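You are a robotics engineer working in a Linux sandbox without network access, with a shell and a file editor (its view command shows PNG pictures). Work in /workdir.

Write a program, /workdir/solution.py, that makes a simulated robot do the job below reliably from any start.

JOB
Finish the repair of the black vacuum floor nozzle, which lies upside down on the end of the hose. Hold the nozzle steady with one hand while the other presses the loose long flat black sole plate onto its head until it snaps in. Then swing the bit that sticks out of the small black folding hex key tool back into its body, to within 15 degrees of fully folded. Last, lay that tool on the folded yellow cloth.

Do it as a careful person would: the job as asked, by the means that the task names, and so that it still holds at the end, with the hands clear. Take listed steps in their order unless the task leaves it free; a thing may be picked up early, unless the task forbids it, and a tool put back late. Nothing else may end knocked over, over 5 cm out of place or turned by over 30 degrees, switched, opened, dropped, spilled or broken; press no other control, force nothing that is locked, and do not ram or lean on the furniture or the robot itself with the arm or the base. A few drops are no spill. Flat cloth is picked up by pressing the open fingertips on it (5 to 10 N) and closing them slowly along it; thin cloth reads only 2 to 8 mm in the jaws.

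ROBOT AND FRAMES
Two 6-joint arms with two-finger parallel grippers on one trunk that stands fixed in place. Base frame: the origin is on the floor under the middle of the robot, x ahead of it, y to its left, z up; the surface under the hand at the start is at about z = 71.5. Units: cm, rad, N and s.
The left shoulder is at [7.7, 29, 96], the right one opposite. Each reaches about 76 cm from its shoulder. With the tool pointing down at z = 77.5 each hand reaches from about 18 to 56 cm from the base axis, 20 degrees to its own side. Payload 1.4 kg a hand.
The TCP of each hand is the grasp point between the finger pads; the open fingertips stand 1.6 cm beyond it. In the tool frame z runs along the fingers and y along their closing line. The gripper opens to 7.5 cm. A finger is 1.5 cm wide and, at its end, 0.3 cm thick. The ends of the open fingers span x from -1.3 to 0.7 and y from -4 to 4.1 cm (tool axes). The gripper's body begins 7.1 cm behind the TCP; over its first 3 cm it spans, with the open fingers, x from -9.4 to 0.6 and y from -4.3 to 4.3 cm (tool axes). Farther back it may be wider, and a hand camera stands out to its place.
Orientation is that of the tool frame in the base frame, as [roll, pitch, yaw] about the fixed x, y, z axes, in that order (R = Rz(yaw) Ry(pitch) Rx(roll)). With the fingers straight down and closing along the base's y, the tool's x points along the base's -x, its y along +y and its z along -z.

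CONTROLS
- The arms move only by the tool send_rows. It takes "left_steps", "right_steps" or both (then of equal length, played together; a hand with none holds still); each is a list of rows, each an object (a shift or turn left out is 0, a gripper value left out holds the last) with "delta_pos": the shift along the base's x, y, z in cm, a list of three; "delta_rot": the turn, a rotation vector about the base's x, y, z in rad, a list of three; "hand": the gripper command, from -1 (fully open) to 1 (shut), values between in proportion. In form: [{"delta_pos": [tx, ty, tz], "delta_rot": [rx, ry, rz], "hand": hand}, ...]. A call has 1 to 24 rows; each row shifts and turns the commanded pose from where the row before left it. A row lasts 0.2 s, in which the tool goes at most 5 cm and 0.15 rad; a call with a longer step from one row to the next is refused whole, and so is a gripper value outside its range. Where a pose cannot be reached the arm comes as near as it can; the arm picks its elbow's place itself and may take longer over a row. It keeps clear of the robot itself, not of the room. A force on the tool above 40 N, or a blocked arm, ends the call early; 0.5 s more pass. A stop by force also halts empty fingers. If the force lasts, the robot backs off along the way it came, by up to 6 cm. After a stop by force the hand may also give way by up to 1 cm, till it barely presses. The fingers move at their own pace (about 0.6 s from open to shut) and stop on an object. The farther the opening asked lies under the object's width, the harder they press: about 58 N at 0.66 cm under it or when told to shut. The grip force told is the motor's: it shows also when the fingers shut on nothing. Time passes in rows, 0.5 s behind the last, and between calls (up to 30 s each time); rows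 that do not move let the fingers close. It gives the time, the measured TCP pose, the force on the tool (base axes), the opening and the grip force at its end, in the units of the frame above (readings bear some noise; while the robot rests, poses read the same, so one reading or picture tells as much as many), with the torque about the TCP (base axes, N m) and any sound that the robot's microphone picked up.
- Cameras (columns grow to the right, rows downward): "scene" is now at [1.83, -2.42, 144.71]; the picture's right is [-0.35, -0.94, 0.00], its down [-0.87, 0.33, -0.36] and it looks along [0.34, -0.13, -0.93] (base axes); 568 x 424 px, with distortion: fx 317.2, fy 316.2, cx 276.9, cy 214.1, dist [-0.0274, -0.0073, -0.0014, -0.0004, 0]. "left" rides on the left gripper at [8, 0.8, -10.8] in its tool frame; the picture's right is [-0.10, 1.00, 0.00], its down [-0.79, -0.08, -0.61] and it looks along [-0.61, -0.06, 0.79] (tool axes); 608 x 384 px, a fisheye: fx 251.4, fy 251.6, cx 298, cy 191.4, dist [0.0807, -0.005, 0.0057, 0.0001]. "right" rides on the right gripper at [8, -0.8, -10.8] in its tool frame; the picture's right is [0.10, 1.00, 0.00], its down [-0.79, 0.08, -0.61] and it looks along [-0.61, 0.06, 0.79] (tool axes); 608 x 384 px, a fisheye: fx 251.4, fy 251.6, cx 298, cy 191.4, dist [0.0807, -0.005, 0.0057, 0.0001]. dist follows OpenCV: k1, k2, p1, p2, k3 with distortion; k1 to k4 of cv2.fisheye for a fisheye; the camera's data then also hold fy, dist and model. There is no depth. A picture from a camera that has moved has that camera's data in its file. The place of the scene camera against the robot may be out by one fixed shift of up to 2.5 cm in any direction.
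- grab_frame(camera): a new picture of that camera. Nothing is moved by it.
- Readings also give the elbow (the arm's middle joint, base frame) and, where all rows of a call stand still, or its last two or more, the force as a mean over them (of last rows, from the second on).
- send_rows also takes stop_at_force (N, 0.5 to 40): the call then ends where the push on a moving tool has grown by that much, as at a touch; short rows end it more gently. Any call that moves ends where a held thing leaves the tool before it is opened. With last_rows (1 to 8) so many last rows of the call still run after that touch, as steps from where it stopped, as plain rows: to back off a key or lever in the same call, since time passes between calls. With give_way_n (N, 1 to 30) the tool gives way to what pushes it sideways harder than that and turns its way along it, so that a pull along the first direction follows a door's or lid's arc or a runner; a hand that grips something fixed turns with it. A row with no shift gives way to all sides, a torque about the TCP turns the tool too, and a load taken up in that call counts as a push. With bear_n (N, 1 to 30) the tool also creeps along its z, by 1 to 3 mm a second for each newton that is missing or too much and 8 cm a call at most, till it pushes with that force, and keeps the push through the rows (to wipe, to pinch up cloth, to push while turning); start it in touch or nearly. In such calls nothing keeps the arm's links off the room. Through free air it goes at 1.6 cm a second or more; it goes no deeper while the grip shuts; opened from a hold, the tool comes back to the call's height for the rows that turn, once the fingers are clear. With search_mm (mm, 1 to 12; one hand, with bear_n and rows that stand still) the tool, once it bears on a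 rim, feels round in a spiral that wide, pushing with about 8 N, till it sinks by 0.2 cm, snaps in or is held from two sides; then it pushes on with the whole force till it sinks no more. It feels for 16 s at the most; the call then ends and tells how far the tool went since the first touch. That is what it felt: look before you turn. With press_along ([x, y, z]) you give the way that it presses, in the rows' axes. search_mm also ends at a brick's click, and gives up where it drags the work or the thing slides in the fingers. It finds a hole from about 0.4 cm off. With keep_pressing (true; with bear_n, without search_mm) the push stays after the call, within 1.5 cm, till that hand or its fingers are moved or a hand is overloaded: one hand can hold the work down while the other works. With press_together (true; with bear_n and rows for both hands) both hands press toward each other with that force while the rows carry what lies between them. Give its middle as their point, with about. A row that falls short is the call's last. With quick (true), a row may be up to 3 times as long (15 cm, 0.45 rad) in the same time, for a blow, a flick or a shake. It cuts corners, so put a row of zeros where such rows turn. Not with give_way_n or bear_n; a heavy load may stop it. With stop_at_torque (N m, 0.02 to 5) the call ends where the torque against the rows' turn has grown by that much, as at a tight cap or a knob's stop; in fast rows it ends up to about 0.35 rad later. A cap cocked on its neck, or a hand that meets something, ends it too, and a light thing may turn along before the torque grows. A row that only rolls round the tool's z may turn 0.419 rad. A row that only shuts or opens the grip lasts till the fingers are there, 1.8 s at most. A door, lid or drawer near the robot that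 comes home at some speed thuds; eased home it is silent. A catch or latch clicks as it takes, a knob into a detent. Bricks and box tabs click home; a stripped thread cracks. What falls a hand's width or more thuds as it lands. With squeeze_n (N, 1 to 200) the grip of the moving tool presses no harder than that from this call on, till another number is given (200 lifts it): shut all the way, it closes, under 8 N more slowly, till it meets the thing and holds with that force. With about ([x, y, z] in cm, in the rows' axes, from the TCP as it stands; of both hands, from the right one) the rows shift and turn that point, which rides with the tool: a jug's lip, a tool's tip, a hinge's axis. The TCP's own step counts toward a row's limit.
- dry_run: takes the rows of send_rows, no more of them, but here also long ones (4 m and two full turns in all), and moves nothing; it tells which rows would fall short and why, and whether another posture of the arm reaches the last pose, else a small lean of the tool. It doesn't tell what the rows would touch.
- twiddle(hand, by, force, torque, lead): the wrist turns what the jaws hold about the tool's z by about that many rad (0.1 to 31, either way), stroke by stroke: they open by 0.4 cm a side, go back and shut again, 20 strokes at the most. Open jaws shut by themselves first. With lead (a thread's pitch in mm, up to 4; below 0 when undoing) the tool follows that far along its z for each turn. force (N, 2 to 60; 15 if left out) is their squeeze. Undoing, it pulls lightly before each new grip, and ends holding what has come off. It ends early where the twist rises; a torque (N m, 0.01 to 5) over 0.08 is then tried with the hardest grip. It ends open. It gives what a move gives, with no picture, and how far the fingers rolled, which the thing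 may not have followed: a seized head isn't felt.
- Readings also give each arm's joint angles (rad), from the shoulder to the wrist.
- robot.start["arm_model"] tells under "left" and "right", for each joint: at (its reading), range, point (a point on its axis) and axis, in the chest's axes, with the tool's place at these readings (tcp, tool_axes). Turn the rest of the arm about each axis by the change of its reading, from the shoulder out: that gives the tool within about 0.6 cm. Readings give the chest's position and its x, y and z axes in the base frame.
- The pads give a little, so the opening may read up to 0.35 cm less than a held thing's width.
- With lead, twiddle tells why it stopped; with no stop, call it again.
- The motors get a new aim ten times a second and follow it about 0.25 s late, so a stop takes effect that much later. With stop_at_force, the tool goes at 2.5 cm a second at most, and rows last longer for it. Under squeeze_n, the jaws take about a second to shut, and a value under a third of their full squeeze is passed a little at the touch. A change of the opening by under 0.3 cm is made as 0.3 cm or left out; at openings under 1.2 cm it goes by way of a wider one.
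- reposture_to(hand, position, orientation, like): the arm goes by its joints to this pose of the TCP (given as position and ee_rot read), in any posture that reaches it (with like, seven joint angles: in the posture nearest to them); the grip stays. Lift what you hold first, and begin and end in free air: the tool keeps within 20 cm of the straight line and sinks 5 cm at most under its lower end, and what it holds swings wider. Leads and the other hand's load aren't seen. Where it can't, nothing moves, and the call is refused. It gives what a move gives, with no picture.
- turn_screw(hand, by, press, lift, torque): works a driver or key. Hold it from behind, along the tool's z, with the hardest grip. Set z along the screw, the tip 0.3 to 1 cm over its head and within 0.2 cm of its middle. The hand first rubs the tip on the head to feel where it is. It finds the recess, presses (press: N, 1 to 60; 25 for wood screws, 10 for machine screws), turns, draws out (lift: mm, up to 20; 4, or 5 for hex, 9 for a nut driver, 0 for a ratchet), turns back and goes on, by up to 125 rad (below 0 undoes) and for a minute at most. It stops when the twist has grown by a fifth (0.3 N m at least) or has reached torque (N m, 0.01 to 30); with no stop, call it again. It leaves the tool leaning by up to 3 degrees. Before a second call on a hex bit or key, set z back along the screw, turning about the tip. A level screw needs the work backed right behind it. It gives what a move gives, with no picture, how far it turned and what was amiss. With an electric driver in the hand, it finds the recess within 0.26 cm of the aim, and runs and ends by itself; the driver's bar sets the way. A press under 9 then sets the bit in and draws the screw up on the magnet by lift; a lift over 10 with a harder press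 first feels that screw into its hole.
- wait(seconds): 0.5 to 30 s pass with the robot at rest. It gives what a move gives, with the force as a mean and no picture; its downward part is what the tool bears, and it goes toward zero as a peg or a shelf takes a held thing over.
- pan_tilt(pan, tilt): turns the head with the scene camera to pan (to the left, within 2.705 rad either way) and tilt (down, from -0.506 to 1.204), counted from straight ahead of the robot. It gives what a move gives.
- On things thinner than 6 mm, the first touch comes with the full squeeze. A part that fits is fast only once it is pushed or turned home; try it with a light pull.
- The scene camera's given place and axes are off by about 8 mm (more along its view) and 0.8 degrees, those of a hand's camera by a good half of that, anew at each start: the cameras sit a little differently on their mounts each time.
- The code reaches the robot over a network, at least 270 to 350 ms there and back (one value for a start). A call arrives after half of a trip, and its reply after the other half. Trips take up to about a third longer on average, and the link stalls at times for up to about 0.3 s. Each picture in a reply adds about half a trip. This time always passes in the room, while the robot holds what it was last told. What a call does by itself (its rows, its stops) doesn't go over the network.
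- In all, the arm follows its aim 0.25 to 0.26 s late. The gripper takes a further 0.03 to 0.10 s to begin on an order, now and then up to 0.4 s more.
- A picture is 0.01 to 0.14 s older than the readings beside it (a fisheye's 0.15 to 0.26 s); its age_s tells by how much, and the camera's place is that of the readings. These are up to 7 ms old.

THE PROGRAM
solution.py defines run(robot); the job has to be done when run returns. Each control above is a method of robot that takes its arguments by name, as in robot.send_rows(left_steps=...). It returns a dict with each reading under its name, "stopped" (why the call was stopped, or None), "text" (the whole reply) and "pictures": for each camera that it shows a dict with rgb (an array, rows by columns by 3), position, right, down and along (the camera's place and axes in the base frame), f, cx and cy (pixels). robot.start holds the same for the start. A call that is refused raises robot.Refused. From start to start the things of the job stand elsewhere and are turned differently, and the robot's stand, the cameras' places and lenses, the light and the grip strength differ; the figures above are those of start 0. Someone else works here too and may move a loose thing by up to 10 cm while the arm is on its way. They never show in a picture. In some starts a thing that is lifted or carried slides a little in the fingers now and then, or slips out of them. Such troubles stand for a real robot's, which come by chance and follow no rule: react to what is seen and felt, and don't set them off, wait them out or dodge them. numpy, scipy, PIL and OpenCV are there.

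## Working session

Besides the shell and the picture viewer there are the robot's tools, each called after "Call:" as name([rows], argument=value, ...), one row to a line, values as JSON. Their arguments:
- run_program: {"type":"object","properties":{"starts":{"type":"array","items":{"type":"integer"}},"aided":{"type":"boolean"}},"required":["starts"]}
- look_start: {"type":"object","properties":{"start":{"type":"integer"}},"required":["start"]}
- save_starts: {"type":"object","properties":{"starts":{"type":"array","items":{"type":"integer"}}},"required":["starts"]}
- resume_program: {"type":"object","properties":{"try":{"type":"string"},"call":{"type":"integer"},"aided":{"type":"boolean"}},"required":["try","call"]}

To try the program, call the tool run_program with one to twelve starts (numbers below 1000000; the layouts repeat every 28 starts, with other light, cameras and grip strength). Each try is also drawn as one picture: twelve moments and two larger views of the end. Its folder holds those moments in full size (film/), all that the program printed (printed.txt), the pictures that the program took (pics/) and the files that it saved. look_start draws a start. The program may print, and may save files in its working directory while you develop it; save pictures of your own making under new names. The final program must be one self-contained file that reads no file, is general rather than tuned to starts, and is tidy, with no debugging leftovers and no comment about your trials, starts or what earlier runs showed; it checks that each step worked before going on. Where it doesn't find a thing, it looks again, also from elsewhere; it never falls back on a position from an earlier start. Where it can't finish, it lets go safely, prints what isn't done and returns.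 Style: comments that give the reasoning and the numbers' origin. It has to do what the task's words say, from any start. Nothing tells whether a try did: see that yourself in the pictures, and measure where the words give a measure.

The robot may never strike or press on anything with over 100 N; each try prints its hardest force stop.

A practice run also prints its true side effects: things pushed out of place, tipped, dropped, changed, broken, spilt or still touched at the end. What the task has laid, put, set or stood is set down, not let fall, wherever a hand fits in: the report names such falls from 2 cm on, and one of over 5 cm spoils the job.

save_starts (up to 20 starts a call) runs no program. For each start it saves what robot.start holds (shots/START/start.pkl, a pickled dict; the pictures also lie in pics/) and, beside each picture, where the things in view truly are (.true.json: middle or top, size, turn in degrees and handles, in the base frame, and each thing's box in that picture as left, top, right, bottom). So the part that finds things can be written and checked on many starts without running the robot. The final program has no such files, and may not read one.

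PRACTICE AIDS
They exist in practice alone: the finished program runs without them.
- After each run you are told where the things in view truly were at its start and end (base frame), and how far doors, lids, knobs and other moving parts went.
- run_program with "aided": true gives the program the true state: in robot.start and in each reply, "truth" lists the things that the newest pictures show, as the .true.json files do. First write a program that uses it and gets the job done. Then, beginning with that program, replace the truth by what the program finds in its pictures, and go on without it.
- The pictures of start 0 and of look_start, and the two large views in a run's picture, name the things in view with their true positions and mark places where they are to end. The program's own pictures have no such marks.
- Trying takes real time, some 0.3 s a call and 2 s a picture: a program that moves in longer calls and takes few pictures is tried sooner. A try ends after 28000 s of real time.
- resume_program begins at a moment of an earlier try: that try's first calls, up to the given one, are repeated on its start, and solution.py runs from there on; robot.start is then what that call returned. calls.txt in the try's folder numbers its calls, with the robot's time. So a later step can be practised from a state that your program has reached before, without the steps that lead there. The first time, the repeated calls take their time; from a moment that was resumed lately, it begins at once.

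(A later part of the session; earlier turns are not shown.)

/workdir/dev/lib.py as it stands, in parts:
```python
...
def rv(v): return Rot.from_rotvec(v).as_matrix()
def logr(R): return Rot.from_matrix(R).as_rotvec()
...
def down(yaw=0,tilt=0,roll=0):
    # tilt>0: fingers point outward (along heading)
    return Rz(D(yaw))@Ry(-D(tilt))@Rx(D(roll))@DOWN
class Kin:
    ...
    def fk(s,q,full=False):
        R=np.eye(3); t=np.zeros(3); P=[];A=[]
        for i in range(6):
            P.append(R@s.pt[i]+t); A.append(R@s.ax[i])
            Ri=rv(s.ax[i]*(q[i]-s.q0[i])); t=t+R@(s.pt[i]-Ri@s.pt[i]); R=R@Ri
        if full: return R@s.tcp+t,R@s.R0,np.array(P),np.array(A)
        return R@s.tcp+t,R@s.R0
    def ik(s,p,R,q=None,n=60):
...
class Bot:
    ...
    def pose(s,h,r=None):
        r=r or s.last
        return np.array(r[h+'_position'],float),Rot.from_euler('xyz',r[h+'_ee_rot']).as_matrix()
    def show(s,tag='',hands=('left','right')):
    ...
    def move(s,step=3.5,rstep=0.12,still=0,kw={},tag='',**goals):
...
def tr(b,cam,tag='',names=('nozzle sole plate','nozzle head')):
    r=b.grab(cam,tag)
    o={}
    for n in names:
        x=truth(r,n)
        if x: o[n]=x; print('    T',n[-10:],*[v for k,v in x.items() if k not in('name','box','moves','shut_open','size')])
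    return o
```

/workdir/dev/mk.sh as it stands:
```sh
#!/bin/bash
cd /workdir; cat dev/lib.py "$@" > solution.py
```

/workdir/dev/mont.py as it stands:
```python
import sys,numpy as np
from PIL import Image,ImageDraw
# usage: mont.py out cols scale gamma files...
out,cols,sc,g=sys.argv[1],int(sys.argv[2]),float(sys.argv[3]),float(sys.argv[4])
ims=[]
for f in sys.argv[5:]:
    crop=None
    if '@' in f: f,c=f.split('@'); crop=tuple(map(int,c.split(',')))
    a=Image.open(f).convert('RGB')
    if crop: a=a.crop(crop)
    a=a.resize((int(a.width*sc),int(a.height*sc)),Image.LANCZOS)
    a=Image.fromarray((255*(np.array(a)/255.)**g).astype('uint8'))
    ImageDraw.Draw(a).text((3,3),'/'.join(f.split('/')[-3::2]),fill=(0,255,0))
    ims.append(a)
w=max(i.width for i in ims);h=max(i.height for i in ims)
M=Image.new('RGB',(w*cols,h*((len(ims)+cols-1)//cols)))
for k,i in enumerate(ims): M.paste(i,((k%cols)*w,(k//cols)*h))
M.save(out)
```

Call:
resume_program(try="008_start0", call=20, aided=true)

```text
start 0: the program ran to its end; ended at 54 s after 17 calls; force stops 0; side effects: floor nozzle is still touched; picture: runs/009_start0/film.png
truly, at the start (base frame, cm): vacuum floor nozzle middle [35.5, -1.5, 73.5], turned 150.0 degrees; nozzle head middle [38.4, 7.6, 72.8], turned to 0.0 degrees (shut -14.0, open 14.0); fold-out cross-head bit middle [53.7, -2.4, 72.5], turned to 178.0 degrees (shut 0.0, open 180.0); folding hex key tool middle [55.8, -7.2, 72.6], turned 26.0 degrees; folded cleaning cloth middle [50.0, -24.0, 72.5], turned -90.0 degrees; vacuum hose handle middle [33.4, -19.9, 73.4], turned 150.0 degrees; near nozzle wheel middle [32.9, 2.7, 74.4], turned to 0.0 degrees (shut 0.0, open 360.0); nozzle sole plate middle [39.0, 20.1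, 72.0], turned -90.0 degrees; far nozzle wheel middle [41.7, 1.0, 74.4], turned to 0.0 degrees (shut 0.0, open 360.0); hand vacuum switch middle [58.9, 25.0, 86.4], turned to -11.0 degrees (shut -11.0, open 11.0); hand vacuum dust cup middle [50.4, 25.8, 76.8], turned -95.0 degrees; dust cup release button middle [58.8, 22.4, 82.6], slid to -0.0 (shut 0.0, open 0.3); fan speed knob middle [53.0, 39.4, 97.5], turned to 0.0 degrees (shut 0.0, open 100.0); clear-handled screwdriver middle [46.8, 31.1, 72.0], turned -99.0 degrees; steel parts dish middle [65.0, -32.5, 72.3], turned -86.0 degrees; fan front grille middle [54.5, 45.2, 87.0], turned -91.0 degrees
truly, at the end (base frame, cm): vacuum floor nozzle middle [36.2, -2.1, 73.5], turned 149.0 degrees; nozzle head middle [39.3, 6.9, 72.8], turned to -0.0 degrees (shut -14.0, open 14.0); fold-out cross-head bit middle [53.7, -2.4, 72.5], turned to 178.0 degrees (shut 0.0, open 180.0); folding hex key tool middle [55.8, -7.2, 72.6], turned 26.0 degrees; folded cleaning cloth middle [50.0, -24.0, 72.5], turned -90.0 degrees; near nozzle wheel middle [33.7, 2.2, 74.4], turned to -0.0 degrees (shut 0.0, open 360.0); far nozzle wheel middle [42.4, 0.3, 74.4], turned to -0.0 degrees (shut 0.0, open 360.0); nozzle sole plate middle [39.3, 7.0, 74.5], turned -92.0 degrees; plastic chip middle [26.7, -15.1, 71.6], turned -120.0 degrees; vacuum hose handle middle [33.7, -20.4, 73.4], turned 149.0 degrees; hand vacuum dust cup middle [50.4, 25.8, 76.8], turned -95.0 degrees; clear-handled screwdriver middle [46.8, 31.1, 72.0], turned -99.0 degrees; grit crumb middle [64.9, -13.2, 71.7], turned -162.0 degrees; grit crumb middle [64.6, -15.6, 71.8], turned 61.0 degrees; hand vacuum switch middle [58.9, 25.0, 86.4], turned to -11.0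 degrees (shut -11.0, open 11.0); grit crumb middle [64.8, -17.7, 71.7], turned -72.0 degrees
truly, parts that move: nozzle head turns from -14 (shut) to 14 (open) degrees: 0 at the start, 0 to 0.1 on the way, -0 at the end; fold-out cross-head bit turns from 0 (shut) to 180 (open) degrees: 178 at the start, 178 to 178 on the way, 178 at the end; near nozzle wheel turns from 0 (shut) to 360 (open) degrees: 0 at the start, 0 to 0 on the way, -0 at the end; far nozzle wheel turns from 0 (shut) to 360 (open) degrees: 0 at the start, 0 to 0 on the way, -0 at the end; hand vacuum switch turns from -11 (shut) to 11 (open) degrees: -11 at the start, -11 to -11 on the way, -11 at the end; dust cup release button slides from 0 (shut) to 3 (open) mm: -0 at the start, -0 to -0 on the way, -0 at the end; fan speed knob turns from 0 (shut) to 100 (open) degrees: 0 at the start, 0 to 0 on the way, 0 at the end; three millimetre hex key turns from 0 (shut) to 180 (open) degrees: 0 at the start, 0 to 0 on the way, 0 at the end
[open] t=31.3 stop=
   l p=[38.02  6.46 76.97] e=[0.   0.06 0.02] er=[ 0.2  -0.04  0.1 ] F=[ 0.6  2.  -0.9] w=6.22 g=0.0
    T sole plate [38.4, 7.6, 74.6] -90.0 0 [74.1, 75.1]
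    T ozzle head [38.4, 7.5, 72.8] [0.98, -0.19, 0.0] [37.5, 3.0, 73.5] -0.0
[up] t=33.6 stop=
   l p=[37.56  6.84 80.42] e=[-0.46  0.44 -0.53] er=[ 1.08  1.13 -0.01] F=[-2.6  2.3 -2.4] w=6.22 g=0.0
    T sole plate [38.4, 7.6, 74.6] -90.0 0 [74.1, 75.1]
    T ozzle head [38.4, 7.5, 72.8] [0.98, -0.19, 0.0] [37.5, 3.0, 73.5] -0.0
[shut] t=37.9 stop=
   l p=[37.57  6.74 80.49] e=[-0.45  0.34 -0.46] er=[ 1.05  0.96 -0.13] F=[ 2.1 -1.6 -1.8] w=0.0 g=4.6
[down] t=40.8 stop=stopped in row 10 (left hand): the force on the tool changed by as muc
   l p=[37.95  6.6  77.33] e=[0. 0. 0.] er=[0. 0. 0.] F=[ 2.2 -1.9 -0.1] w=0.0 g=5.2
    T sole plate [38.4, 7.6, 74.6] -90.0 0 [74.1, 75.1]
    T ozzle head [38.4, 7.5, 72.8] [0.98, -0.19, 0.0] [37.5, 3.0, 73.5] -0.0
[bear10] t=44.0 stop=
   l p=[37.94  6.56 77.12] e=[-0.01 -0.04 -0.21] er=[-0.02 -0.11 -0.11] F=[-4.   1.3 12.3] w=0.0 g=5.2
    T sole plate [38.5, 7.6, 74.6] -90.0 0 [74.1, 75.1]
    T ozzle head [38.4, 7.5, 72.8] [0.98, -0.19, 0.0] [37.5, 3.0, 73.5] 0.0
[bear20] t=47.1 stop=
   l p=[37.95  6.52 76.99] e=[ 0.   -0.08 -0.34] er=[ 0.07 -0.19 -0.35] F=[-7.3  4.6 20.2] w=0.0 g=4.7
    T sole plate [38.5, 7.6, 74.6] -90.0 0 [74.1, 75.0]
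    T ozzle head [38.4, 7.5, 72.8] [0.98, -0.19, 0.0] [37.5, 3.0, 73.5] 0.1
[bear30] t=50.3 stop=
   l p=[38.45  6.18 76.78] e=[ 0.5  -0.42 -0.55] er=[-0.03 -1.75 -0.77] F=[-11.3   5.4  29.4] w=0.0 g=4.8
   !! heard: snap
    T sole plate [39.1, 7.2, 74.5] -91.0 0 [74.0, 74.9]
    T ozzle head [39.0, 7.2, 72.8] [0.98, -0.21, 0.0] [38.1, 2.7, 73.5] 0.1
[up] t=52.7 stop=
   l p=[32.96  6.58 84.12] e=[ 0.01 -0.02 -5.21] er=[ 0.72 -0.14  0.17] F=[ 1.7 -0.2 -0.9] w=7.5 g=0.0
    T sole plate [39.3, 7.0, 74.5] -92.0 0 [74.0, 75.0]
    T ozzle head [39.3, 6.9, 72.8] [0.98, -0.22, 0.0] [38.3, 2.4, 73.5] -0.0
```

```bash
cd /workdir; R=$(ls -d runs/* | tail -1); ls $R/pics/*.png | xargs -n1 basename | tr '\n' ' '; F=($(ls $R/pics/*.png | tail -9)); python3 dev/mont.py view/a.png 3 1 0.6 ${F[0]} ${F[1]} ${F[2]} ${F[6]} ${F[7]} ${F[8]}
```

```text
027_left.png 030_left.png 031_right.png 035_left.png 037_left.png 040_left.png 042_left.png 045_left.png 046_right.png 
```

View /workdir/view/a.png

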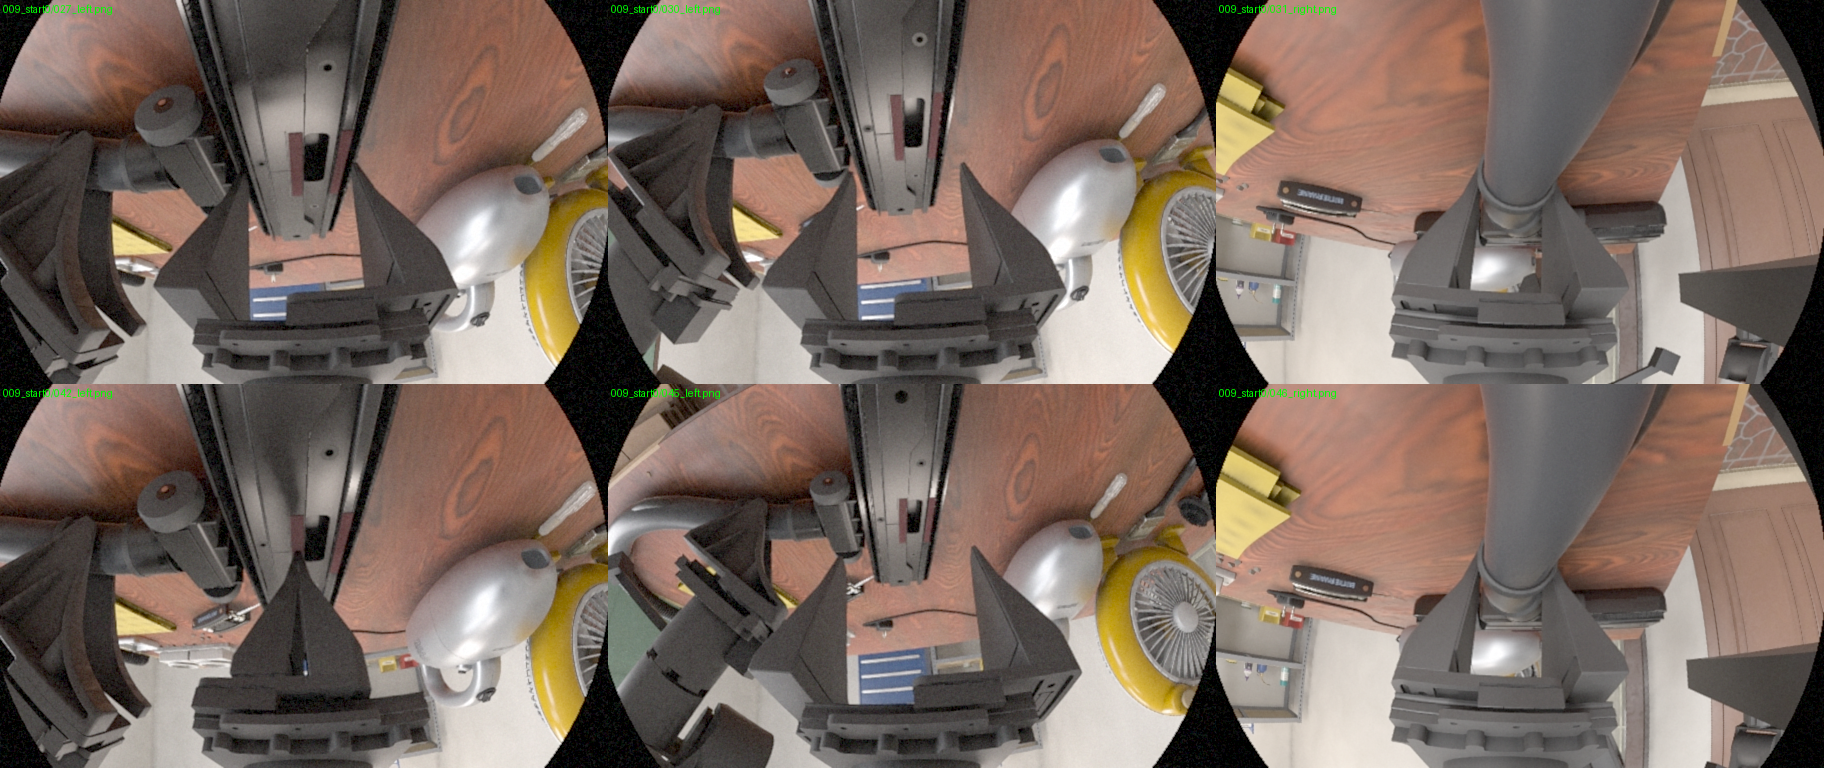

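```bash
cd /workdir
cat > dev/e4.py <<'E'
OFF=(1.0,0.0)
def rel(T):
    h=T['nozzle head']; u=np.array(h['axis']);u/=np.linalg.norm(u); v=np.array([-u[1],u[0],0]); d=np.array(T['nozzle sole plate']['centre'])-h['centre']
    print('      REL',round(d@u,2),round(d@v,2),round(d[2],2),'tilt',T['nozzle sole plate']['tilt']); return u,v
def run(robot):
    b=Bot(robot); b.show=lambda *a:print(a[0],b.last['left_position'],b.last['left_force'],b.last.get('heard'))
    import io,contextlib
    def q():
        with contextlib.redirect_stdout(io.StringIO()): T=tr(b,'left')
        return rel(T)
    u,v=q()
    b.move(left=(b.cmd['left'][0]+u*(OFF[0]+.3)+v*OFF[1],None),still=2,tag='off'); q()
    b.move(left=(b.cmd['left'][0]+[0,0,-4],None),step=0.4,kw=dict(stop_at_force=6),tag='down'); q()
    b.move(left=(None,None,-0.65),still=4,tag='open'); q()
    b.move(left=(b.cmd['left'][0]+[0,0,3]-0.5*v,None),step=1,still=1,tag='up')
    b.move(left=(None,None,1),still=4,tag='shut')
    for i in range(5):
        b.move(left=(b.cmd['left'][0]+[0,0,-6],None),step=0.5,kw=dict(stop_at_force=6),tag='down'); q()
        r=b.move(left=(None,None),still=8,kw=dict(bear_n=30,press_along=[-0.2,0.1,-1]),tag='bear'); q()
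        if r.get('heard'): break
        b.move(left=(b.cmd['left'][0]+[0,0,4],None),step=1,still=1,tag='ease');q()
        b.cmd['left']=b.pose('left')
        b.move(left=(b.cmd['left'][0]-0.9*u,None),step=0.3,still=1,kw=dict(bear_n=5,press_along=[0,0,-1]),tag='drag');q()
        b.cmd['left']=b.pose('left')
        b.move(left=(b.cmd['left'][0]+[0,0,3],None),step=1,still=1,tag='up')
E
dev/mk.sh dev/e4.py
```

```text
(no output)
```

Call:
resume_program(try="008_start0", call=18, aided=true)

```text
start 0: the program ran to its end; ended at 101 s after 54 calls; force stops 0; side effects: floor nozzle is still touched; picture: runs/010_start0/film.png
truly, at the start (base frame, cm): vacuum floor nozzle middle [35.5, -1.5, 73.5], turned 150.0 degrees; nozzle head middle [38.4, 7.6, 72.8], turned to 0.0 degrees (shut -14.0, open 14.0); fold-out cross-head bit middle [53.7, -2.4, 72.5], turned to 178.0 degrees (shut 0.0, open 180.0); folding hex key tool middle [55.8, -7.2, 72.6], turned 26.0 degrees; folded cleaning cloth middle [50.0, -24.0, 72.5], turned -90.0 degrees; vacuum hose handle middle [33.4, -19.9, 73.4], turned 150.0 degrees; near nozzle wheel middle [32.9, 2.7, 74.4], turned to 0.0 degrees (shut 0.0, open 360.0); nozzle sole plate middle [39.0, 20.1, 72.0], turned -90.0 degrees; far nozzle wheel middle [41.7, 1.0, 74.4], turned to 0.0 degrees (shut 0.0, open 360.0); hand vacuum switch middle [58.9, 25.0, 86.4], turned to -11.0 degrees (shut -11.0, open 11.0); hand vacuum dust cup middle [50.4, 25.8, 76.8], turned -95.0 degrees; dust cup release button middle [58.8, 22.4, 82.6], slid to -0.0 (shut 0.0, open 0.3); fan speed knob middle [53.0, 39.4, 97.5], turned to 0.0 degrees (shut 0.0, open 100.0); clear-handled screwdriver middle [46.8, 31.1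, 72.0], turned -99.0 degrees; steel parts dish middle [65.0, -32.5, 72.3], turned -86.0 degrees; fan front grille middle [54.5, 45.2, 87.0], turned -91.0 degrees
truly, at the end (base frame, cm): vacuum floor nozzle middle [36.6, -2.4, 73.5], turned 148.0 degrees; nozzle head middle [39.9, 6.6, 72.8], turned to -0.0 degrees (shut -14.0, open 14.0); fold-out cross-head bit middle [53.7, -2.4, 72.5], turned to 178.0 degrees (shut 0.0, open 180.0); folding hex key tool middle [55.8, -7.2, 72.6], turned 26.0 degrees; folded cleaning cloth middle [50.0, -24.0, 72.5], turned -90.0 degrees; near nozzle wheel middle [34.2, 1.9, 74.4], turned to -0.0 degrees (shut 0.0, open 360.0); far nozzle wheel middle [42.8, -0.1, 74.4], turned to -0.0 degrees (shut 0.0, open 360.0); nozzle sole plate middle [41.5, 6.3, 74.4], turned -93.0 degrees; plastic chip middle [26.7, -15.1, 71.6], turned -120.0 degrees; vacuum hose handle middle [33.8, -20.7, 73.4], turned 148.0 degrees; hand vacuum dust cup middle [50.4, 25.8, 76.8], turned -95.0 degrees; clear-handled screwdriver middle [46.8, 31.1, 72.0], turned -99.0 degrees; grit crumb middle [64.9, -13.2, 71.7], turned -162.0 degrees; grit crumb middle [64.6, -15.6, 71.8], turned 61.0 degrees; grit crumb middle [64.8, -17.7, 71.7], turned -72.0 degrees; hand vacuum switch middle [58.9, 25.0, 86.4], turned to -11.0 degrees (shut -11.0, open 11.0)
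truly, parts that move: nozzle head turns from -14 (shut) to 14 (open) degrees: 0 at the start, -0.1 to 0.1 on the way, -0 at the end; fold-out cross-head bit turns from 0 (shut) to 180 (open) degrees: 178 at the start, 178 to 178 on the way, 178 at the end; near nozzle wheel turns from 0 (shut) to 360 (open) degrees: 0 at the start, 0 to 0 on the way, -0 at the end; far nozzle wheel turns from 0 (shut) to 360 (open) degrees: 0 at the start, 0 to 0 on the way, -0 at the end; hand vacuum switch turns from -11 (shut) to 11 (open) degrees: -11 at the start, -11 to -11 on the way, -11 at the end; dust cup release button slides from 0 (shut) to 3 (open) mm: -0 at the start, -0 to -0 on the way, -0 at the end; fan speed knob turns from 0 (shut) to 100 (open) degrees: 0 at the start, 0 to 0 on the way, 0 at the end; three millimetre hex key turns from 0 (shut) to 180 (open) degrees: 0 at the start, 0 to 0 on the way, 0 at the end
      REL -0.12 0.08 2.9 tilt 1
off [38.91, 6.26, 77.36] [-1.9, 1.0, 0.6] None
      REL 0.86 -0.24 2.7 tilt 1
down [38.91, 6.32, 76.94] [-1.3, -0.1, 0.9] None
      REL 0.82 -0.04 2.3 tilt 1
open [38.98, 6.34, 76.97] [-0.8, 0.3, 0.7] None
      REL 0.82 -0.04 1.6 tilt 0
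up [38.82, 6.25, 79.12] [0.3, -0.3, -1.6] None
shut [38.82, 6.22, 79.15] [0.1, 1.2, -2.5] None
down [39.32, 5.71, 77.18] [2.4, -2.4, 0.6] None
      REL 0.82 -0.04 1.6 tilt 0
bear [40.6, 5.04, 76.84] [-4.8, 2.7, 22.1] None
      REL 1.86 -0.11 1.6 tilt 0
ease [39.78, 5.43, 77.19] [3.4, -2.9, -0.6] None
      REL 1.33 -0.02 1.6 tilt 0
drag [39.56, 5.3, 77.1] [2.9, -2.7, 5.6] None
      REL 1.33 -0.02 1.6 tilt 0
up [37.49, 6.7, 78.04] [0.9, -0.5, -1.0] None
down [37.71, 6.51, 77.16] [0.0, 0.9, 0.8] None
      REL 1.0 0.11 1.6 tilt 0
bear [38.72, 5.98, 76.8] [-7.2, 3.1, 26.7] None
      REL 2.28 -0.13 1.6 tilt 0
ease [38.49, 6.08, 77.17] [4.6, -3.6, 0.5] None
      REL 2.08 -0.17 1.6 tilt 0
drag [38.22, 5.96, 77.12] [3.0, -1.1, 6.8] None
      REL 2.08 -0.17 1.6 tilt 0
up [36.17, 7.42, 77.92] [4.3, -2.2, -2.7] None
down [36.26, 7.27, 76.52] [0.3, 0.3, 0.7] None
      REL 1.65 -0.06 1.6 tilt 0
bear [37.4, 6.66, 76.18] [-7.5, 3.9, 27.7] None
      REL 2.59 -0.14 1.6 tilt 0
ease [36.53, 6.98, 76.54] [2.7, -3.4, -1.2] None
      REL 2.06 -0.05 1.6 tilt 0
drag [36.31, 6.85, 76.47] [3.6, -1.1, 4.7] None
      REL 2.06 -0.05 1.6 tilt 0
up [34.63, 8.04, 77.6] [1.4, -0.7, -2.5] None
down [34.71, 7.9, 76.54] [0.4, 0.7, 0.0] None
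      REL 1.84 0.0 1.6 tilt 0
bear [36.47, 7.12, 76.04] [-7.2, 3.7, 27.4] None
      REL 3.32 -0.14 1.6 tilt 0
ease [34.78, 7.95, 76.37] [4.0, -3.2, -1.8] None
      REL 1.39 0.23 1.6 tilt 0
drag [34.61, 7.88, 76.28] [2.9, -0.8, 5.9] None
      REL 1.39 0.23 1.6 tilt 0
up [33.21, 8.82, 77.69] [1.8, -0.7, -2.8] None
down [33.33, 8.69, 76.52] [0.3, 0.9, -0.4] None
      REL 0.88 0.21 1.6 tilt 0
bear [34.32, 8.03, 76.17] [-8.1, 3.8, 30.2] None
      REL 2.2 -0.2 1.6 tilt 0
ease [32.73, 8.73, 76.53] [2.8, -2.6, -1.8] None
      REL 1.87 -0.07 1.6 tilt 0
drag [32.51, 8.58, 76.43] [1.0, -1.1, 7.4] None
      REL 1.87 -0.07 1.6 tilt 0
up [31.41, 9.46, 78.18] [2.0, -0.5, -2.5] None
```

```bash
cd /workdir
cat > dev/e5.py <<'E'
def run(robot):
    b=Bot(robot); out=[]
    def mv(*a,**k):
        r=b.move(*a,**k); out.append((dict(b.cmd),{k:v for k,v in r.items() if k not in('pictures','truth')}))
    b.show=lambda *a:None
    p=np.array([44,-12,73.5]); R=down(20,20)
    mv(right=(p+[0,0,8],R,1),left=([35,25,95],None),still=3)
    mv(right=(p+[0,0,1],R,1),step=1,still=3)
    for d,r in [((0,0,-1),(0,0,0)),((-1,0,-2),(0,0,0)),((-2,-1,-3),(0,0,0)),((-1,-1,-3),(0,0,0)),((-3,-1,-3),(0,0,0)),((-2,0,-3),(0,0,0)),((-2,-2,-3),(0,0,0)),
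                ((-2,-1,-3),(0.08,0,0)),((-2,-1,-3),(-0.08,0,0)),((-2,-1,-3),(0,0.08,0)),((-2,-1,-3),(0,-0.08,0)),((-2,-1,-3),(0,0,0.1)),((-2,-1,-3),(0,0,-0.1)),((-3,-1.5,-4.5),(0,0,0)),((0,0,0),(0,0,0)),((0,0,5),(0,0,0))]:
        mv(right=(p+d,rv(r)@R),step=0.5,still=4)
    pickle.dump((robot.start['arm_model'],out),open('out.pkl','wb'))
E
dev/mk.sh dev/e5.py
```

```text
(no output)
```

Call:
run_program(starts=[0])

```text
start 0: the program ran to its end; ended at 44 s after 18 calls; force stops 0; side effects: none; picture: runs/011_start0/film.png
truly, at the start (base frame, cm): vacuum floor nozzle middle [35.5, -1.5, 73.5], turned 150.0 degrees; nozzle head middle [38.4, 7.6, 72.8], turned to 0.0 degrees (shut -14.0, open 14.0); fold-out cross-head bit middle [53.7, -2.4, 72.5], turned to 178.0 degrees (shut 0.0, open 180.0); folding hex key tool middle [55.8, -7.2, 72.6], turned 26.0 degrees; folded cleaning cloth middle [50.0, -24.0, 72.5], turned -90.0 degrees; vacuum hose handle middle [33.4, -19.9, 73.4], turned 150.0 degrees; near nozzle wheel middle [32.9, 2.7, 74.4], turned to 0.0 degrees (shut 0.0, open 360.0); nozzle sole plate middle [39.0, 20.1, 72.0], turned -90.0 degrees; far nozzle wheel middle [41.7, 1.0, 74.4], turned to 0.0 degrees (shut 0.0, open 360.0); hand vacuum switch middle [58.9, 25.0, 86.4], turned to -11.0 degrees (shut -11.0, open 11.0); hand vacuum dust cup middle [50.4, 25.8, 76.8], turned -95.0 degrees; dust cup release button middle [58.8, 22.4, 82.6], slid to -0.0 (shut 0.0, open 0.3); fan speed knob middle [53.0, 39.4, 97.5], turned to 0.0 degrees (shut 0.0, open 100.0); clear-handled screwdriver middle [46.8, 31.1, 72.0], turned -99.0 degrees; steel parts dish middle [65.0, -32.5, 72.3], turned -86.0 degrees; fan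 front grille middle [54.5, 45.2, 87.0], turned -91.0 degrees
truly, at the end (base frame, cm): vacuum floor nozzle middle [35.5, -1.5, 73.5], turned 150.0 degrees; nozzle head middle [38.4, 7.6, 72.8], turned to 0.0 degrees (shut -14.0, open 14.0); fold-out cross-head bit middle [53.7, -2.4, 72.5], turned to 178.0 degrees (shut 0.0, open 180.0); folding hex key tool middle [55.8, -7.2, 72.6], turned 26.0 degrees; folded cleaning cloth middle [50.0, -24.0, 72.5], turned -90.0 degrees; far nozzle wheel middle [41.7, 1.0, 74.4], turned to 0.0 degrees (shut 0.0, open 360.0); vacuum hose handle middle [33.4, -19.9, 73.4], turned 150.0 degrees; near nozzle wheel middle [32.9, 2.7, 74.4], turned to 0.0 degrees (shut 0.0, open 360.0); fan speed knob middle [53.0, 39.4, 97.5], turned to 0.0 degrees (shut 0.0, open 100.0); nozzle sole plate middle [39.0, 20.1, 72.0], turned -90.0 degrees; hand vacuum dust cup middle [50.4, 25.8, 76.8], turned -95.0 degrees; hand vacuum switch middle [58.9, 25.0, 86.4], turned to -11.0 degrees (shut -11.0, open 11.0); clear-handled screwdriver middle [46.8, 31.1, 72.0], turned -99.0 degrees; dust cup release button middle [58.8, 22.4, 82.6], slid to -0.0 (shut 0.0, open 0.3); fan front grille middle [54.5, 45.2, 87.0], turned -91.0 degrees; steel parts dish middle [65.0, -32.5, 72.3], turned -86.0 degrees
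truly, parts that move: nozzle head turns from -14 (shut) to 14 (open) degrees: 0 at the start, 0 to 0 on the way, 0 at the end; fold-out cross-head bit turns from 0 (shut) to 180 (open) degrees: 178 at the start, 178 to 178 on the way, 178 at the end; near nozzle wheel turns from 0 (shut) to 360 (open) degrees: 0 at the start, 0 to 0 on the way, 0 at the end; far nozzle wheel turns from 0 (shut) to 360 (open) degrees: 0 at the start, 0 to 0 on the way, 0 at the end; hand vacuum switch turns from -11 (shut) to 11 (open) degrees: -11 at the start, -11 to -11 on the way, -11 at the end; dust cup release button slides from 0 (shut) to 3 (open) mm: -0 at the start, -0 to -0 on the way, -0 at the end; fan speed knob turns from 0 (shut) to 100 (open) degrees: 0 at the start, 0 to 0 on the way, 0 at the end
```

```bash
cd /workdir/dev; cat > ident.py <<'E'
from lib import *
import glob
st=pickle.load(open('../shots/0/start.pkl','rb'))
am,out=pickle.load(open(sorted(glob.glob('../runs/*/out.pkl'))[-1],'rb'))
K=Kin(st,'right'); X=[];Y=[]
for cmd,r in out:
    q=np.array(r['right_joint angles'])[[0,1,3,4,5,6]]
    qc,e=K.ik(*cmd['right'],q)
    p,R,P,A=K.fk(q,True)
    J=np.vstack([np.cross(A,(p-P)/100).T,A.T])
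    F=np.r_[r['right_mean force'],r['right_ft_torque']]
    tau=-J.T@F
    print(np.array(r['right_position']),p-r['right_position'],F,'dq',(qc-q)*100,'tau',tau,r['stopped'])
    X.append(qc-q);Y.append(tau)
X=np.array(X);Y=np.array(Y)
for i in range(6):
    c=np.polyfit(X[:,i],Y[:,i],1); print(i,c,np.std(Y[:,i]-np.polyval(c,X[:,i])))
E
python3 ident.py
```

```text
[ 44.   -11.73  81.88] [-0.01 -0.02 -0.04] [ 0.48 -0.25  2.12  0.    0.06 -0.02] dq [-0.28  1.19 -0.61  0.63  0.39 -1.17] tau [ 0.2   0.84  0.62  0.12 -0.06 -0.01] None
[ 44.13 -11.74  75.02] [-0.    0.04 -0.05] [-0.4   0.12  2.2  -0.04  0.06 -0.04] dq [-0.27  1.1   0.18 -0.26  0.39 -0.77] tau [-0.08  0.75  0.31 -0.05  0.02 -0.04] None
[ 44.23 -11.77  73.34] [-0.    0.01  0.03] [-0.37  0.13  5.48 -0.05  0.06 -0.04] dq [-0.07  2.13  0.34 -1.36  0.4  -0.47] tau [-0.08  2.07  1.03  0.1   0.01 -0.04] None
[ 44.09 -11.58  73.32] [-0.02  0.01  0.02] [ 1.63 -0.2   9.67  0.    0.12  0.09] dq [ 0.32  3.85  1.95 -2.45  0.37  0.36] tau [ 0.29  4.1   2.64  0.69 -0.08  0.1 ] None
[ 44.08 -11.82  73.26] [0.03 0.01 0.03] [-0.14  0.74 13.65 -0.1   0.19 -0.07] dq [-0.18  5.72  2.87 -0.89  0.36 -0.76] tau [-0.24  5.32  2.97  0.64  0.08 -0.09] None
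[ 44.14 -11.89  73.22] [0.01 0.03 0.02] [-7.13 -2.14 14.64 -0.02  0.07 -0.03] dq [-0.77  6.73  0.8  -1.86  0.99 -1.4 ] tau [-0.45  4.15  0.11 -1.03  0.2  -0.06] None
[ 43.92 -11.69  73.26] [-0.    0.02  0.02] [ 1.65 -0.83 12.09  0.02  0.17  0.05] dq [0.68 5.08 3.42 2.04 1.26 0.32] tau [ 0.57  4.96  3.11  0.91 -0.14  0.06] None
[ 43.97 -11.53  73.26] [-0.01  0.01  0.01] [-5.7  -4.59 15.11  0.07  0.04  0.07] dq [ 0.76  6.55  0.97 -0.14 -0.64  0.73] tau [ 0.62  4.45  0.39 -0.82 -0.21  0.14] None
[ 44.08 -11.97  73.21] [ 0.02 -0.02  0.02] [-0.63  1.78 12.94 -0.04  0.14 -0.1 ] dq [-1.16  5.45  2.63  1.15  2.45 -1.91] tau [-0.69  5.09  2.88  0.71  0.33 -0.2 ] None
[ 44.05 -11.92  73.19] [-0.03 -0.02 -0.03] [-2.12 -0.76 13.06 -0.11  0.14  0.  ] dq [-0.15  5.48  2.68 -0.89  0.6  -0.03] tau [-0.09  4.55  1.84  0.16  0.15 -0.04] None
[ 44.01 -11.68  73.29] [0.05 0.03 0.03] [-4.61 -2.27 12.98  0.14  0.08  0.08] dq [0.21 6.41 1.43 1.18 2.17 0.33] tau [-0.06  4.05  0.75 -0.54  0.05  0.06] None
[ 44.18 -11.86  73.2 ] [-0.01 -0.02  0.  ] [-5.35 -2.14 12.58  0.03 -0.01 -0.04] dq [-0.07  5.91  1.75  1.09  0.48 -0.05] tau [-0.11  3.77  0.39 -0.8   0.13 -0.06] None
[ 43.89 -11.73  73.27] [ 0.01 -0.04 -0.02] [-1.97 -1.21 15.52  0.05  0.22  0.03] dq [ 0.01  5.86  2.72 -1.56  1.5  -0.2 ] tau [ 0.07  5.52  2.42  0.44  0.03 -0.01] None
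[ 44.03 -11.83  73.25] [0.01 0.   0.01] [-5.75 -1.91 13.24  0.02 -0.02 -0.05] dq [-0.38  6.19  1.36  1.1  -0.09 -0.95] tau [-0.27  3.98  0.48 -0.58  0.12 -0.08] None
[ 44.04 -11.78  73.25] [-0.    0.06  0.04] [-3.58 -2.27 12.84  0.11  0.07  0.06] dq [0.03 6.31 1.18 1.5  1.78 0.34] tau [ 0.15  4.19  1.12 -0.22  0.06  0.04] None
[ 44.02 -11.86  73.15] [0.01 0.05 0.04] [-5.26 -1.81 22.57 -0.06  0.14 -0.06] dq [-0.03  9.2   3.74 -2.04  1.04 -0.92] tau [-0.21  7.65  2.65  0.05  0.1  -0.08] None
[ 44.1  -11.86  73.96] [-0.   -0.04  0.01] [-3.36 -1.64  1.28  0.12 -0.02  0.01] dq [ 0.32  1.32 -0.21 -0.31  1.09 -0.17] tau [ 0.01 -0.24 -1.2  -0.78  0.09 -0.01] None
[ 43.6  -12.1   77.68] [0.01 0.01 0.04] [ 0.24 -0.64 -3.05  0.1   0.01  0.05] dq [ 0.12 -2.03  0.14 -0.29  0.89  0.24] tau [ 0.23 -1.19 -0.71 -0.09 -0.01  0.05] None
0 [63.34  0.02] 0.14358572576004025
1 [75.73  0.09] 0.7899979435047407
2 [87.03 -0.11] 0.6700946479299781
3 [-3.08 -0.07] 0.5793793438743536
4 [ 7.84 -0.02] 0.10606040776768977
5 [9.7  0.02] 0.03876429054040705
```

```bash
cd /workdir/dev; cat >> ident.py <<'E'
print()
for k3 in (10,20,40):
    k=np.array([80,80,80,k3,10,10.]); res=[]
    for cmd,r in out[2:-2]:
        q=np.array(r['right_joint angles'])[[0,1,3,4,5,6]]
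        p,R,P,A=K.fk(q,True)
        J=np.vstack([np.cross(A,(p-P)/100).T,A.T]); C=J@np.diag(1/k)@J.T
        pm=np.array(r['right_position']);Rm=Rot.from_euler('xyz',r['right_ee_rot']).as_matrix()
        d=np.r_[(cmd['right'][0]-pm)/100,logr(cmd['right'][1]@Rm.T)]
        F=-np.linalg.solve(C,d)
        if k3==40: print(d*100,F,r['right_mean force'],'Rfk-Rm',logr(R@Rm.T))
    print(k3,C[:,2]*100)
E
python3 ident.py | tail -18
```

```text
10 [ 0.35  0.17  0.31  0.64 -1.31 -0.01]
20 [ 0.28  0.14  0.29  0.49 -1.01 -0.01]
[-0.23 -0.23 -0.84 -0.83  0.76  0.35] [-0.69  0.07  5.93 -0.3   0.61 -0.07] [-0.37, 0.13, 5.48] Rfk-Rm [ 0. -0.  0.]
[-1.09 -0.42 -1.82 -1.7   2.89 -0.09] [ 4.58  1.43 11.   -1.    2.47  0.01] [1.63, -0.2, 9.67] Rfk-Rm [-0. -0.  0.]
[-2.08 -1.18 -2.76 -3.81  6.6   0.3 ] [ 4.    2.56 13.   -0.99  2.01 -0.1 ] [-0.14, 0.74, 13.65] Rfk-Rm [ 0. -0. -0.]
[-1.14 -1.11 -2.72 -3.61  4.65  0.13] [-6.73 -1.2  16.46 -0.18 -0.05 -0.15] [-7.13, -2.14, 14.64] Rfk-Rm [ 0.  0. -0.]
[-2.92 -1.31 -2.76 -5.45  8.98 -0.23] [ 5.86  0.97  7.55 -0.07  1.02  0.16] [1.65, -0.83, 12.09] Rfk-Rm [ 0. -0. -0.]
[-1.97 -0.47 -2.76 -2.47  6.97  0.17] [-4.32 -4.03 14.02  0.42 -0.3   0.12] [-5.7, -4.59, 15.11] Rfk-Rm [ 0.  0. -0.]
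[-2.08 -2.03 -2.71 -6.43  7.15 -0.27] [ 1.03  3.53  9.67 -0.48  0.51 -0.17] [-0.63, 1.78, 12.94] Rfk-Rm [ 0. -0.  0.]
[-2.05 -1.08 -2.69 -3.52  6.59 -0.47] [ 3.13  1.47 12.94 -0.91  1.72  0.12] [-2.12, -0.76, 13.06] Rfk-Rm [-0.  0. -0.]
[-2.01 -1.32 -2.79 -5.78  6.89 -0.84] [-4.01 -3.06 11.78  0.86 -0.67  0.22] [-4.61, -2.27, 12.98] Rfk-Rm [ 0. -0.  0.]
[-2.18 -1.14 -2.7  -4.09  7.81 -0.24] [-2.65 -1.01 10.43  0.26 -0.65 -0.01] [-5.35, -2.14, 12.58] Rfk-Rm [-0.  0. -0.]
[-1.89 -1.27 -2.77 -4.43  5.6  -0.5 ] [ 4.26  2.4  15.2  -1.11  2.74 -0.07] [-1.97, -1.21, 15.52] Rfk-Rm [-0. -0. -0.]
[-2.03 -1.17 -2.75 -3.8   7.6   0.49] [-4.1  -0.71 11.92  0.09 -0.6  -0.13] [-5.75, -1.91, 13.24] Rfk-Rm [ 0. -0. -0.]
[-2.04 -1.22 -2.75 -5.15  7.36 -0.87] [-5.11 -3.17 11.28  0.8  -1.1   0.15] [-3.58, -2.27, 12.84] Rfk-Rm [ 0. -0.  0.]
[-3.02 -1.64 -4.15 -5.89  9.25  0.4 ] [ 5.34  2.56 21.16 -1.4   3.25 -0.07] [-5.26, -1.81, 22.57] Rfk-Rm [ 0. -0. -0.]
40 [ 0.25  0.12  0.28  0.42 -0.86 -0.01]
```

```bash
cd /workdir; cat > dev/e5.py <<'E'
def run(robot):
    b=Bot(robot); out=[]; K=Kin(robot.start,'right')
    def mv(*a,**k):
        r=b.move(*a,**k); out.append((dict(b.cmd),{k:v for k,v in r.items() if k not in('pictures','truth')})); return r
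    b.show=lambda *a:None
    p=np.array([50,-11,73.2]); R=down(23,38)
    mv(right=(p+[0,0,8],R,1),left=([35,25,95],None),still=3)
    r=mv(right=(p+[0,0,-0.5],R,1),step=1,still=3)
    q=np.array(r['right_joint angles'])[[0,1,3,4,5,6]]
    p1,R1,P,A=K.fk(q,True); J=np.vstack([np.cross(A,(p1-P)/100).T,A.T])
    for k3,f in [(30,5),(30,10),(30,20),(20,20),(12,20),(12,10),(20,10),(20,25),(20,0)]:
        dq=J.T@np.array([0,0,-f,0,0,0])/np.array([80,80,80,k3,10,10])
        mv(right=K.fk(q+dq),step=0.6,rstep=0.05,still=4)
    mv(right=(p+[0,0,8],R,1))
    pickle.dump((robot.start['arm_model'],out),open('out.pkl','wb'))
E
dev/mk.sh dev/e5.py
```

```text
(no output)
```

Call:
run_program(starts=[0])

```text
start 0: the program ran to its end; ended at 38 s after 13 calls; force stops 0; side effects: none; picture: runs/012_start0/film.png
truly, at the start (base frame, cm): vacuum floor nozzle middle [35.5, -1.5, 73.5], turned 150.0 degrees; nozzle head middle [38.4, 7.6, 72.8], turned to 0.0 degrees (shut -14.0, open 14.0); fold-out cross-head bit middle [53.7, -2.4, 72.5], turned to 178.0 degrees (shut 0.0, open 180.0); folding hex key tool middle [55.8, -7.2, 72.6], turned 26.0 degrees; folded cleaning cloth middle [50.0, -24.0, 72.5], turned -90.0 degrees; vacuum hose handle middle [33.4, -19.9, 73.4], turned 150.0 degrees; near nozzle wheel middle [32.9, 2.7, 74.4], turned to 0.0 degrees (shut 0.0, open 360.0); nozzle sole plate middle [39.0, 20.1, 72.0], turned -90.0 degrees; far nozzle wheel middle [41.7, 1.0, 74.4], turned to 0.0 degrees (shut 0.0, open 360.0); hand vacuum switch middle [58.9, 25.0, 86.4], turned to -11.0 degrees (shut -11.0, open 11.0); hand vacuum dust cup middle [50.4, 25.8, 76.8], turned -95.0 degrees; dust cup release button middle [58.8,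 22.4, 82.6], slid to -0.0 (shut 0.0, open 0.3); fan speed knob middle [53.0, 39.4, 97.5], turned to 0.0 degrees (shut 0.0, open 100.0); clear-handled screwdriver middle [46.8, 31.1, 72.0], turned -99.0 degrees; steel parts dish middle [65.0, -32.5, 72.3], turned -86.0 degrees; fan front grille middle [54.5, 45.2, 87.0], turned -91.0 degrees
truly, at the end (base frame, cm): vacuum floor nozzle middle [35.5, -1.5, 73.5], turned 150.0 degrees; nozzle head middle [38.4, 7.6, 72.8], turned to 0.0 degrees (shut -14.0, open 14.0); fold-out cross-head bit middle [53.7, -2.4, 72.5], turned to 178.0 degrees (shut 0.0, open 180.0); folding hex key tool middle [55.8, -7.2, 72.6], turned 26.0 degrees; folded cleaning cloth middle [50.0, -24.0, 72.5], turned -90.0 degrees; six millimetre hex key middle [57.2, -8.8, 72.7], turned to 0.0 degrees (shut 0.0, open 180.0); three millimetre hex key middle [55.7, -4.9, 72.6], turned to 0.0 degrees (shut 0.0, open 180.0); far nozzle wheel middle [41.7, 1.0, 74.4], turned to 0.0 degrees (shut 0.0, open 360.0); grit crumb middle [64.6, -15.6, 71.8], turned 61.0 degrees; grit crumb middle [67.3, -17.5, 71.8], turned -109.0 degrees; vacuum hose handle middle [33.4, -19.9, 73.4], turned 150.0 degrees; near nozzle wheel middle [32.9, 2.7, 74.4], turned to 0.0 degrees (shut 0.0, open 360.0); fan speed knob middle [53.0, 39.4, 97.5], turned to 0.0 degrees (shut 0.0, open 100.0); nozzle sole plate middle [39.0, 20.1, 72.0], turned -90.0 degrees; hand vacuum dust cup middle [50.4, 25.8, 76.8], turned -95.0 degrees; hand vacuum switch middle [58.9, 25.0, 86.4], turned to -11.0 degrees (shut -11.0, open 11.0)
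truly, parts that move: nozzle head turns from -14 (shut) to 14 (open) degrees: 0 at the start, 0 to 0 on the way, 0 at the end; fold-out cross-head bit turns from 0 (shut) to 180 (open) degrees: 178 at the start, 178 to 178 on the way, 178 at the end; near nozzle wheel turns from 0 (shut) to 360 (open) degrees: 0 at the start, 0 to 0 on the way, 0 at the end; far nozzle wheel turns from 0 (shut) to 360 (open) degrees: 0 at the start, 0 to 0 on the way, 0 at the end; hand vacuum switch turns from -11 (shut) to 11 (open) degrees: -11 at the start, -11 to -11 on the way, -11 at the end; dust cup release button slides from 0 (shut) to 3 (open) mm: -0 at the start, -0 to -0 on the way, -0 at the end; fan speed knob turns from 0 (shut) to 100 (open) degrees: 0 at the start, 0 to 0 on the way, 0 at the end; six millimetre hex key turns from 0 (shut) to 180 (open) degrees: 0 at the start, 0 to 0 on the way, 0 at the end
```

```bash
cd /workdir/dev; python3 ident.py | head -18 | sed 's/\[[^]]*\] \(\[[^]]*\] dq\)/\1/'
```

```text
[ 50.06 -11.1   81.89] [ 0.32 -0.47  2.3  -0.03  0.05 -0.04] dq [ 0.4   2.09 -0.98  0.33 -0.06 -0.41] tau [ 0.31  1.01  0.72  0.23 -0.12 -0.  ] None
[ 50.16 -10.89  73.46] [-1.55 -0.75  2.92 -0.06  0.05 -0.04] dq [-0.1   1.93 -0.38 -0.41 -0.26 -0.61] tau [ 0.07  0.89  0.02 -0.1  -0.07 -0.  ] None
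[ 50.1  -10.92  73.35] [ 0.95  0.06  6.21 -0.05  0.11  0.  ] dq [0.   2.88 0.91 3.23 0.17 0.2 ] tau [ 0.16  2.94  1.95  0.8  -0.06  0.02] None
[ 50.03 -10.9   73.27] [-2.49 -1.13 11.1   0.02  0.03  0.04] dq [-0.    5.56  2.44  5.44  0.15  0.19] tau [-0.02  4.47  1.87  0.69  0.04  0.01] None
[ 49.86 -10.88  73.04] [-6.59 -3.29 22.43 -0.02  0.05  0.02] dq [-0.   11.03  4.95 10.71  0.4  -0.01] tau [ 0.17  8.54  2.96  0.99 -0.05  0.03] None
[ 49.75 -10.93  72.96] [-5.89 -2.57 21.6   0.03  0.    0.02] dq [-0.   11.03  5.15 13.67  0.6  -0.01] tau [-0.02  8.42  3.16  1.12  0.04 -0.01] None
[ 49.64 -10.98  72.91] [-1.03 -0.88 19.87  0.01 -0.01  0.01] dq [-0.   10.83  5.85 19.48  0.6  -0.01] tau [ 0.18  8.77  4.78  1.97 -0.05  0.02] None
[ 50.03 -10.98  73.26] [-0.83 -0.32  9.54  0.04 -0.05  0.  ] dq [ 0.3   5.56  2.95 10.22  0.45  0.19] tau [-0.02  4.25  2.29  0.97  0.02 -0.01] None
[ 50.07 -10.99  73.26] [-2.44 -1.12 12.11 -0.02  0.03 -0.03] dq [0.3  5.46 2.74 6.47 0.45 0.19] tau [ 0.06  4.91  2.14  0.78 -0.03 -0.02] None
[ 49.63 -11.02  72.78] [-5.24 -1.84 26.89  0.04 -0.02  0.  ] dq [ 0.2  13.71  5.76 17.86  0.77 -0.02] tau [-0.19 10.99  4.89  1.95  0.11 -0.04] None
[ 50.1  -10.98  73.47] [-2.61 -1.12  1.14  0.07 -0.01  0.03] dq [ 0.3   0.4  -0.79  0.68  0.5   0.2 ] tau [-0.03 -0.08 -0.82 -0.44  0.07 -0.01] NoneTraceback (most recent call last):
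  File "/workdir/dev/ident.py", line 11, in <module>
    F=np.r_[r['right_mean force'],r['right_ft_torque']]
            ~^^^^^^^^^^^^^^^^^^^^
KeyError: 'right_mean force'
```

```bash
cd /workdir
cat >> dev/lib.py <<'E'
KP=np.array([80,80,80,10,10,10.])
def loaded(K,p,R,F,q=None):
    q,e=K.ik(p,R,q); p1,R1,P,A=K.fk(q,True); J=np.cross(A,(p1-P)/100)
    return K.fk(q+J@np.array(F,float)/KP)
def path(b,h,poses,step=1.0,rstep=0.1,still=1,tag='',**kw):
    rows=[]
    for p,R in poses:
        c,Rc=b.cmd[h]; n=max(1,int(np.ceil(np.linalg.norm(p-c)/step)),int(np.ceil(np.linalg.norm(logr(R@Rc.T))/rstep)))
        rows+=b.rows(h,p,R,n); b.cmd[h]=(np.array(p),R)
    rows+=[{'delta_pos':[0,0,0]}]*still
    for i in range(0,len(rows),24):
        b.last=b.r.send_rows(**{h+'_steps':rows[i:i+24]},**kw)
        if b.last['stopped'] or 'out of reach' in b.last['text']: b.cmd[h]=b.pose(h); break
    b.show(tag,[h]); return b.last
E
cat > dev/e4.py <<'E'
def rel(T):
    h=T['nozzle head']; u=np.array(h['axis']);u/=np.linalg.norm(u); v=np.array([-u[1],u[0],0]); d=np.array(T['nozzle sole plate']['centre'])-h['centre']
    print(' REL',round(d@u,2),round(d@v,2),round(d[2],2),T['nozzle sole plate']['tilt'],h['centre']); return u,v
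def run(robot):
    b=Bot(robot); b.show=lambda *a:print(a[0],b.last['left_position'],b.last['left_force'],b.last.get('heard'),end='')
    K=Kin(pickle.loads(bytes.fromhex(ST)),'left')
    import io,contextlib
    def q():
        with contextlib.redirect_stdout(io.StringIO()): T=tr(b,'left')
        return rel(T)
    u,v=q()
    b.move(left=(b.cmd['left'][0]+[0,0,3]-0.9*v,None),step=1,still=1,tag='up')
    b.move(left=(None,None,1),still=4,tag='shut')
    b.move(left=(b.cmd['left'][0]+[0,0,-6],None),step=0.5,kw=dict(stop_at_force=6),tag='down'); q()
    p,R=b.pose('left')
    path(b,'left',[loaded(K,p,R,[0,0,-6])],tag='load');q()
    for i in range(1,15):
        path(b,'left',[loaded(K,p-u*0.25*i,R,[0,0,-6])],tag='drag');q()
E
python3 - <<'E'
import pickle
st=pickle.load(open('/workdir/shots/0/start.pkl','rb'))
open('/workdir/dev/st0.py','w').write("ST='%s'\n"%pickle.dumps({k:st[k] for k in('arm_model','chest position')}).hex())
E
dev/mk.sh dev/st0.py dev/e4.py; sed -n 19,26p runs/010_start0/calls.txt
```

```text
19 27.4 s grab_frame
20 29.1 s send_rows
21 29.4 s grab_frame
22 31.4 s send_rows
23 31.8 s grab_frame
24 34.0 s send_rows
25 34.3 s grab_frame
26 36.4 s send_rows
```

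```bash
cd /workdir; sed -i 's/-0.9\*v,None/-0.3*v,None/' dev/e4.py; dev/mk.sh dev/st0.py dev/e4.py
```

```text
(no output)
```

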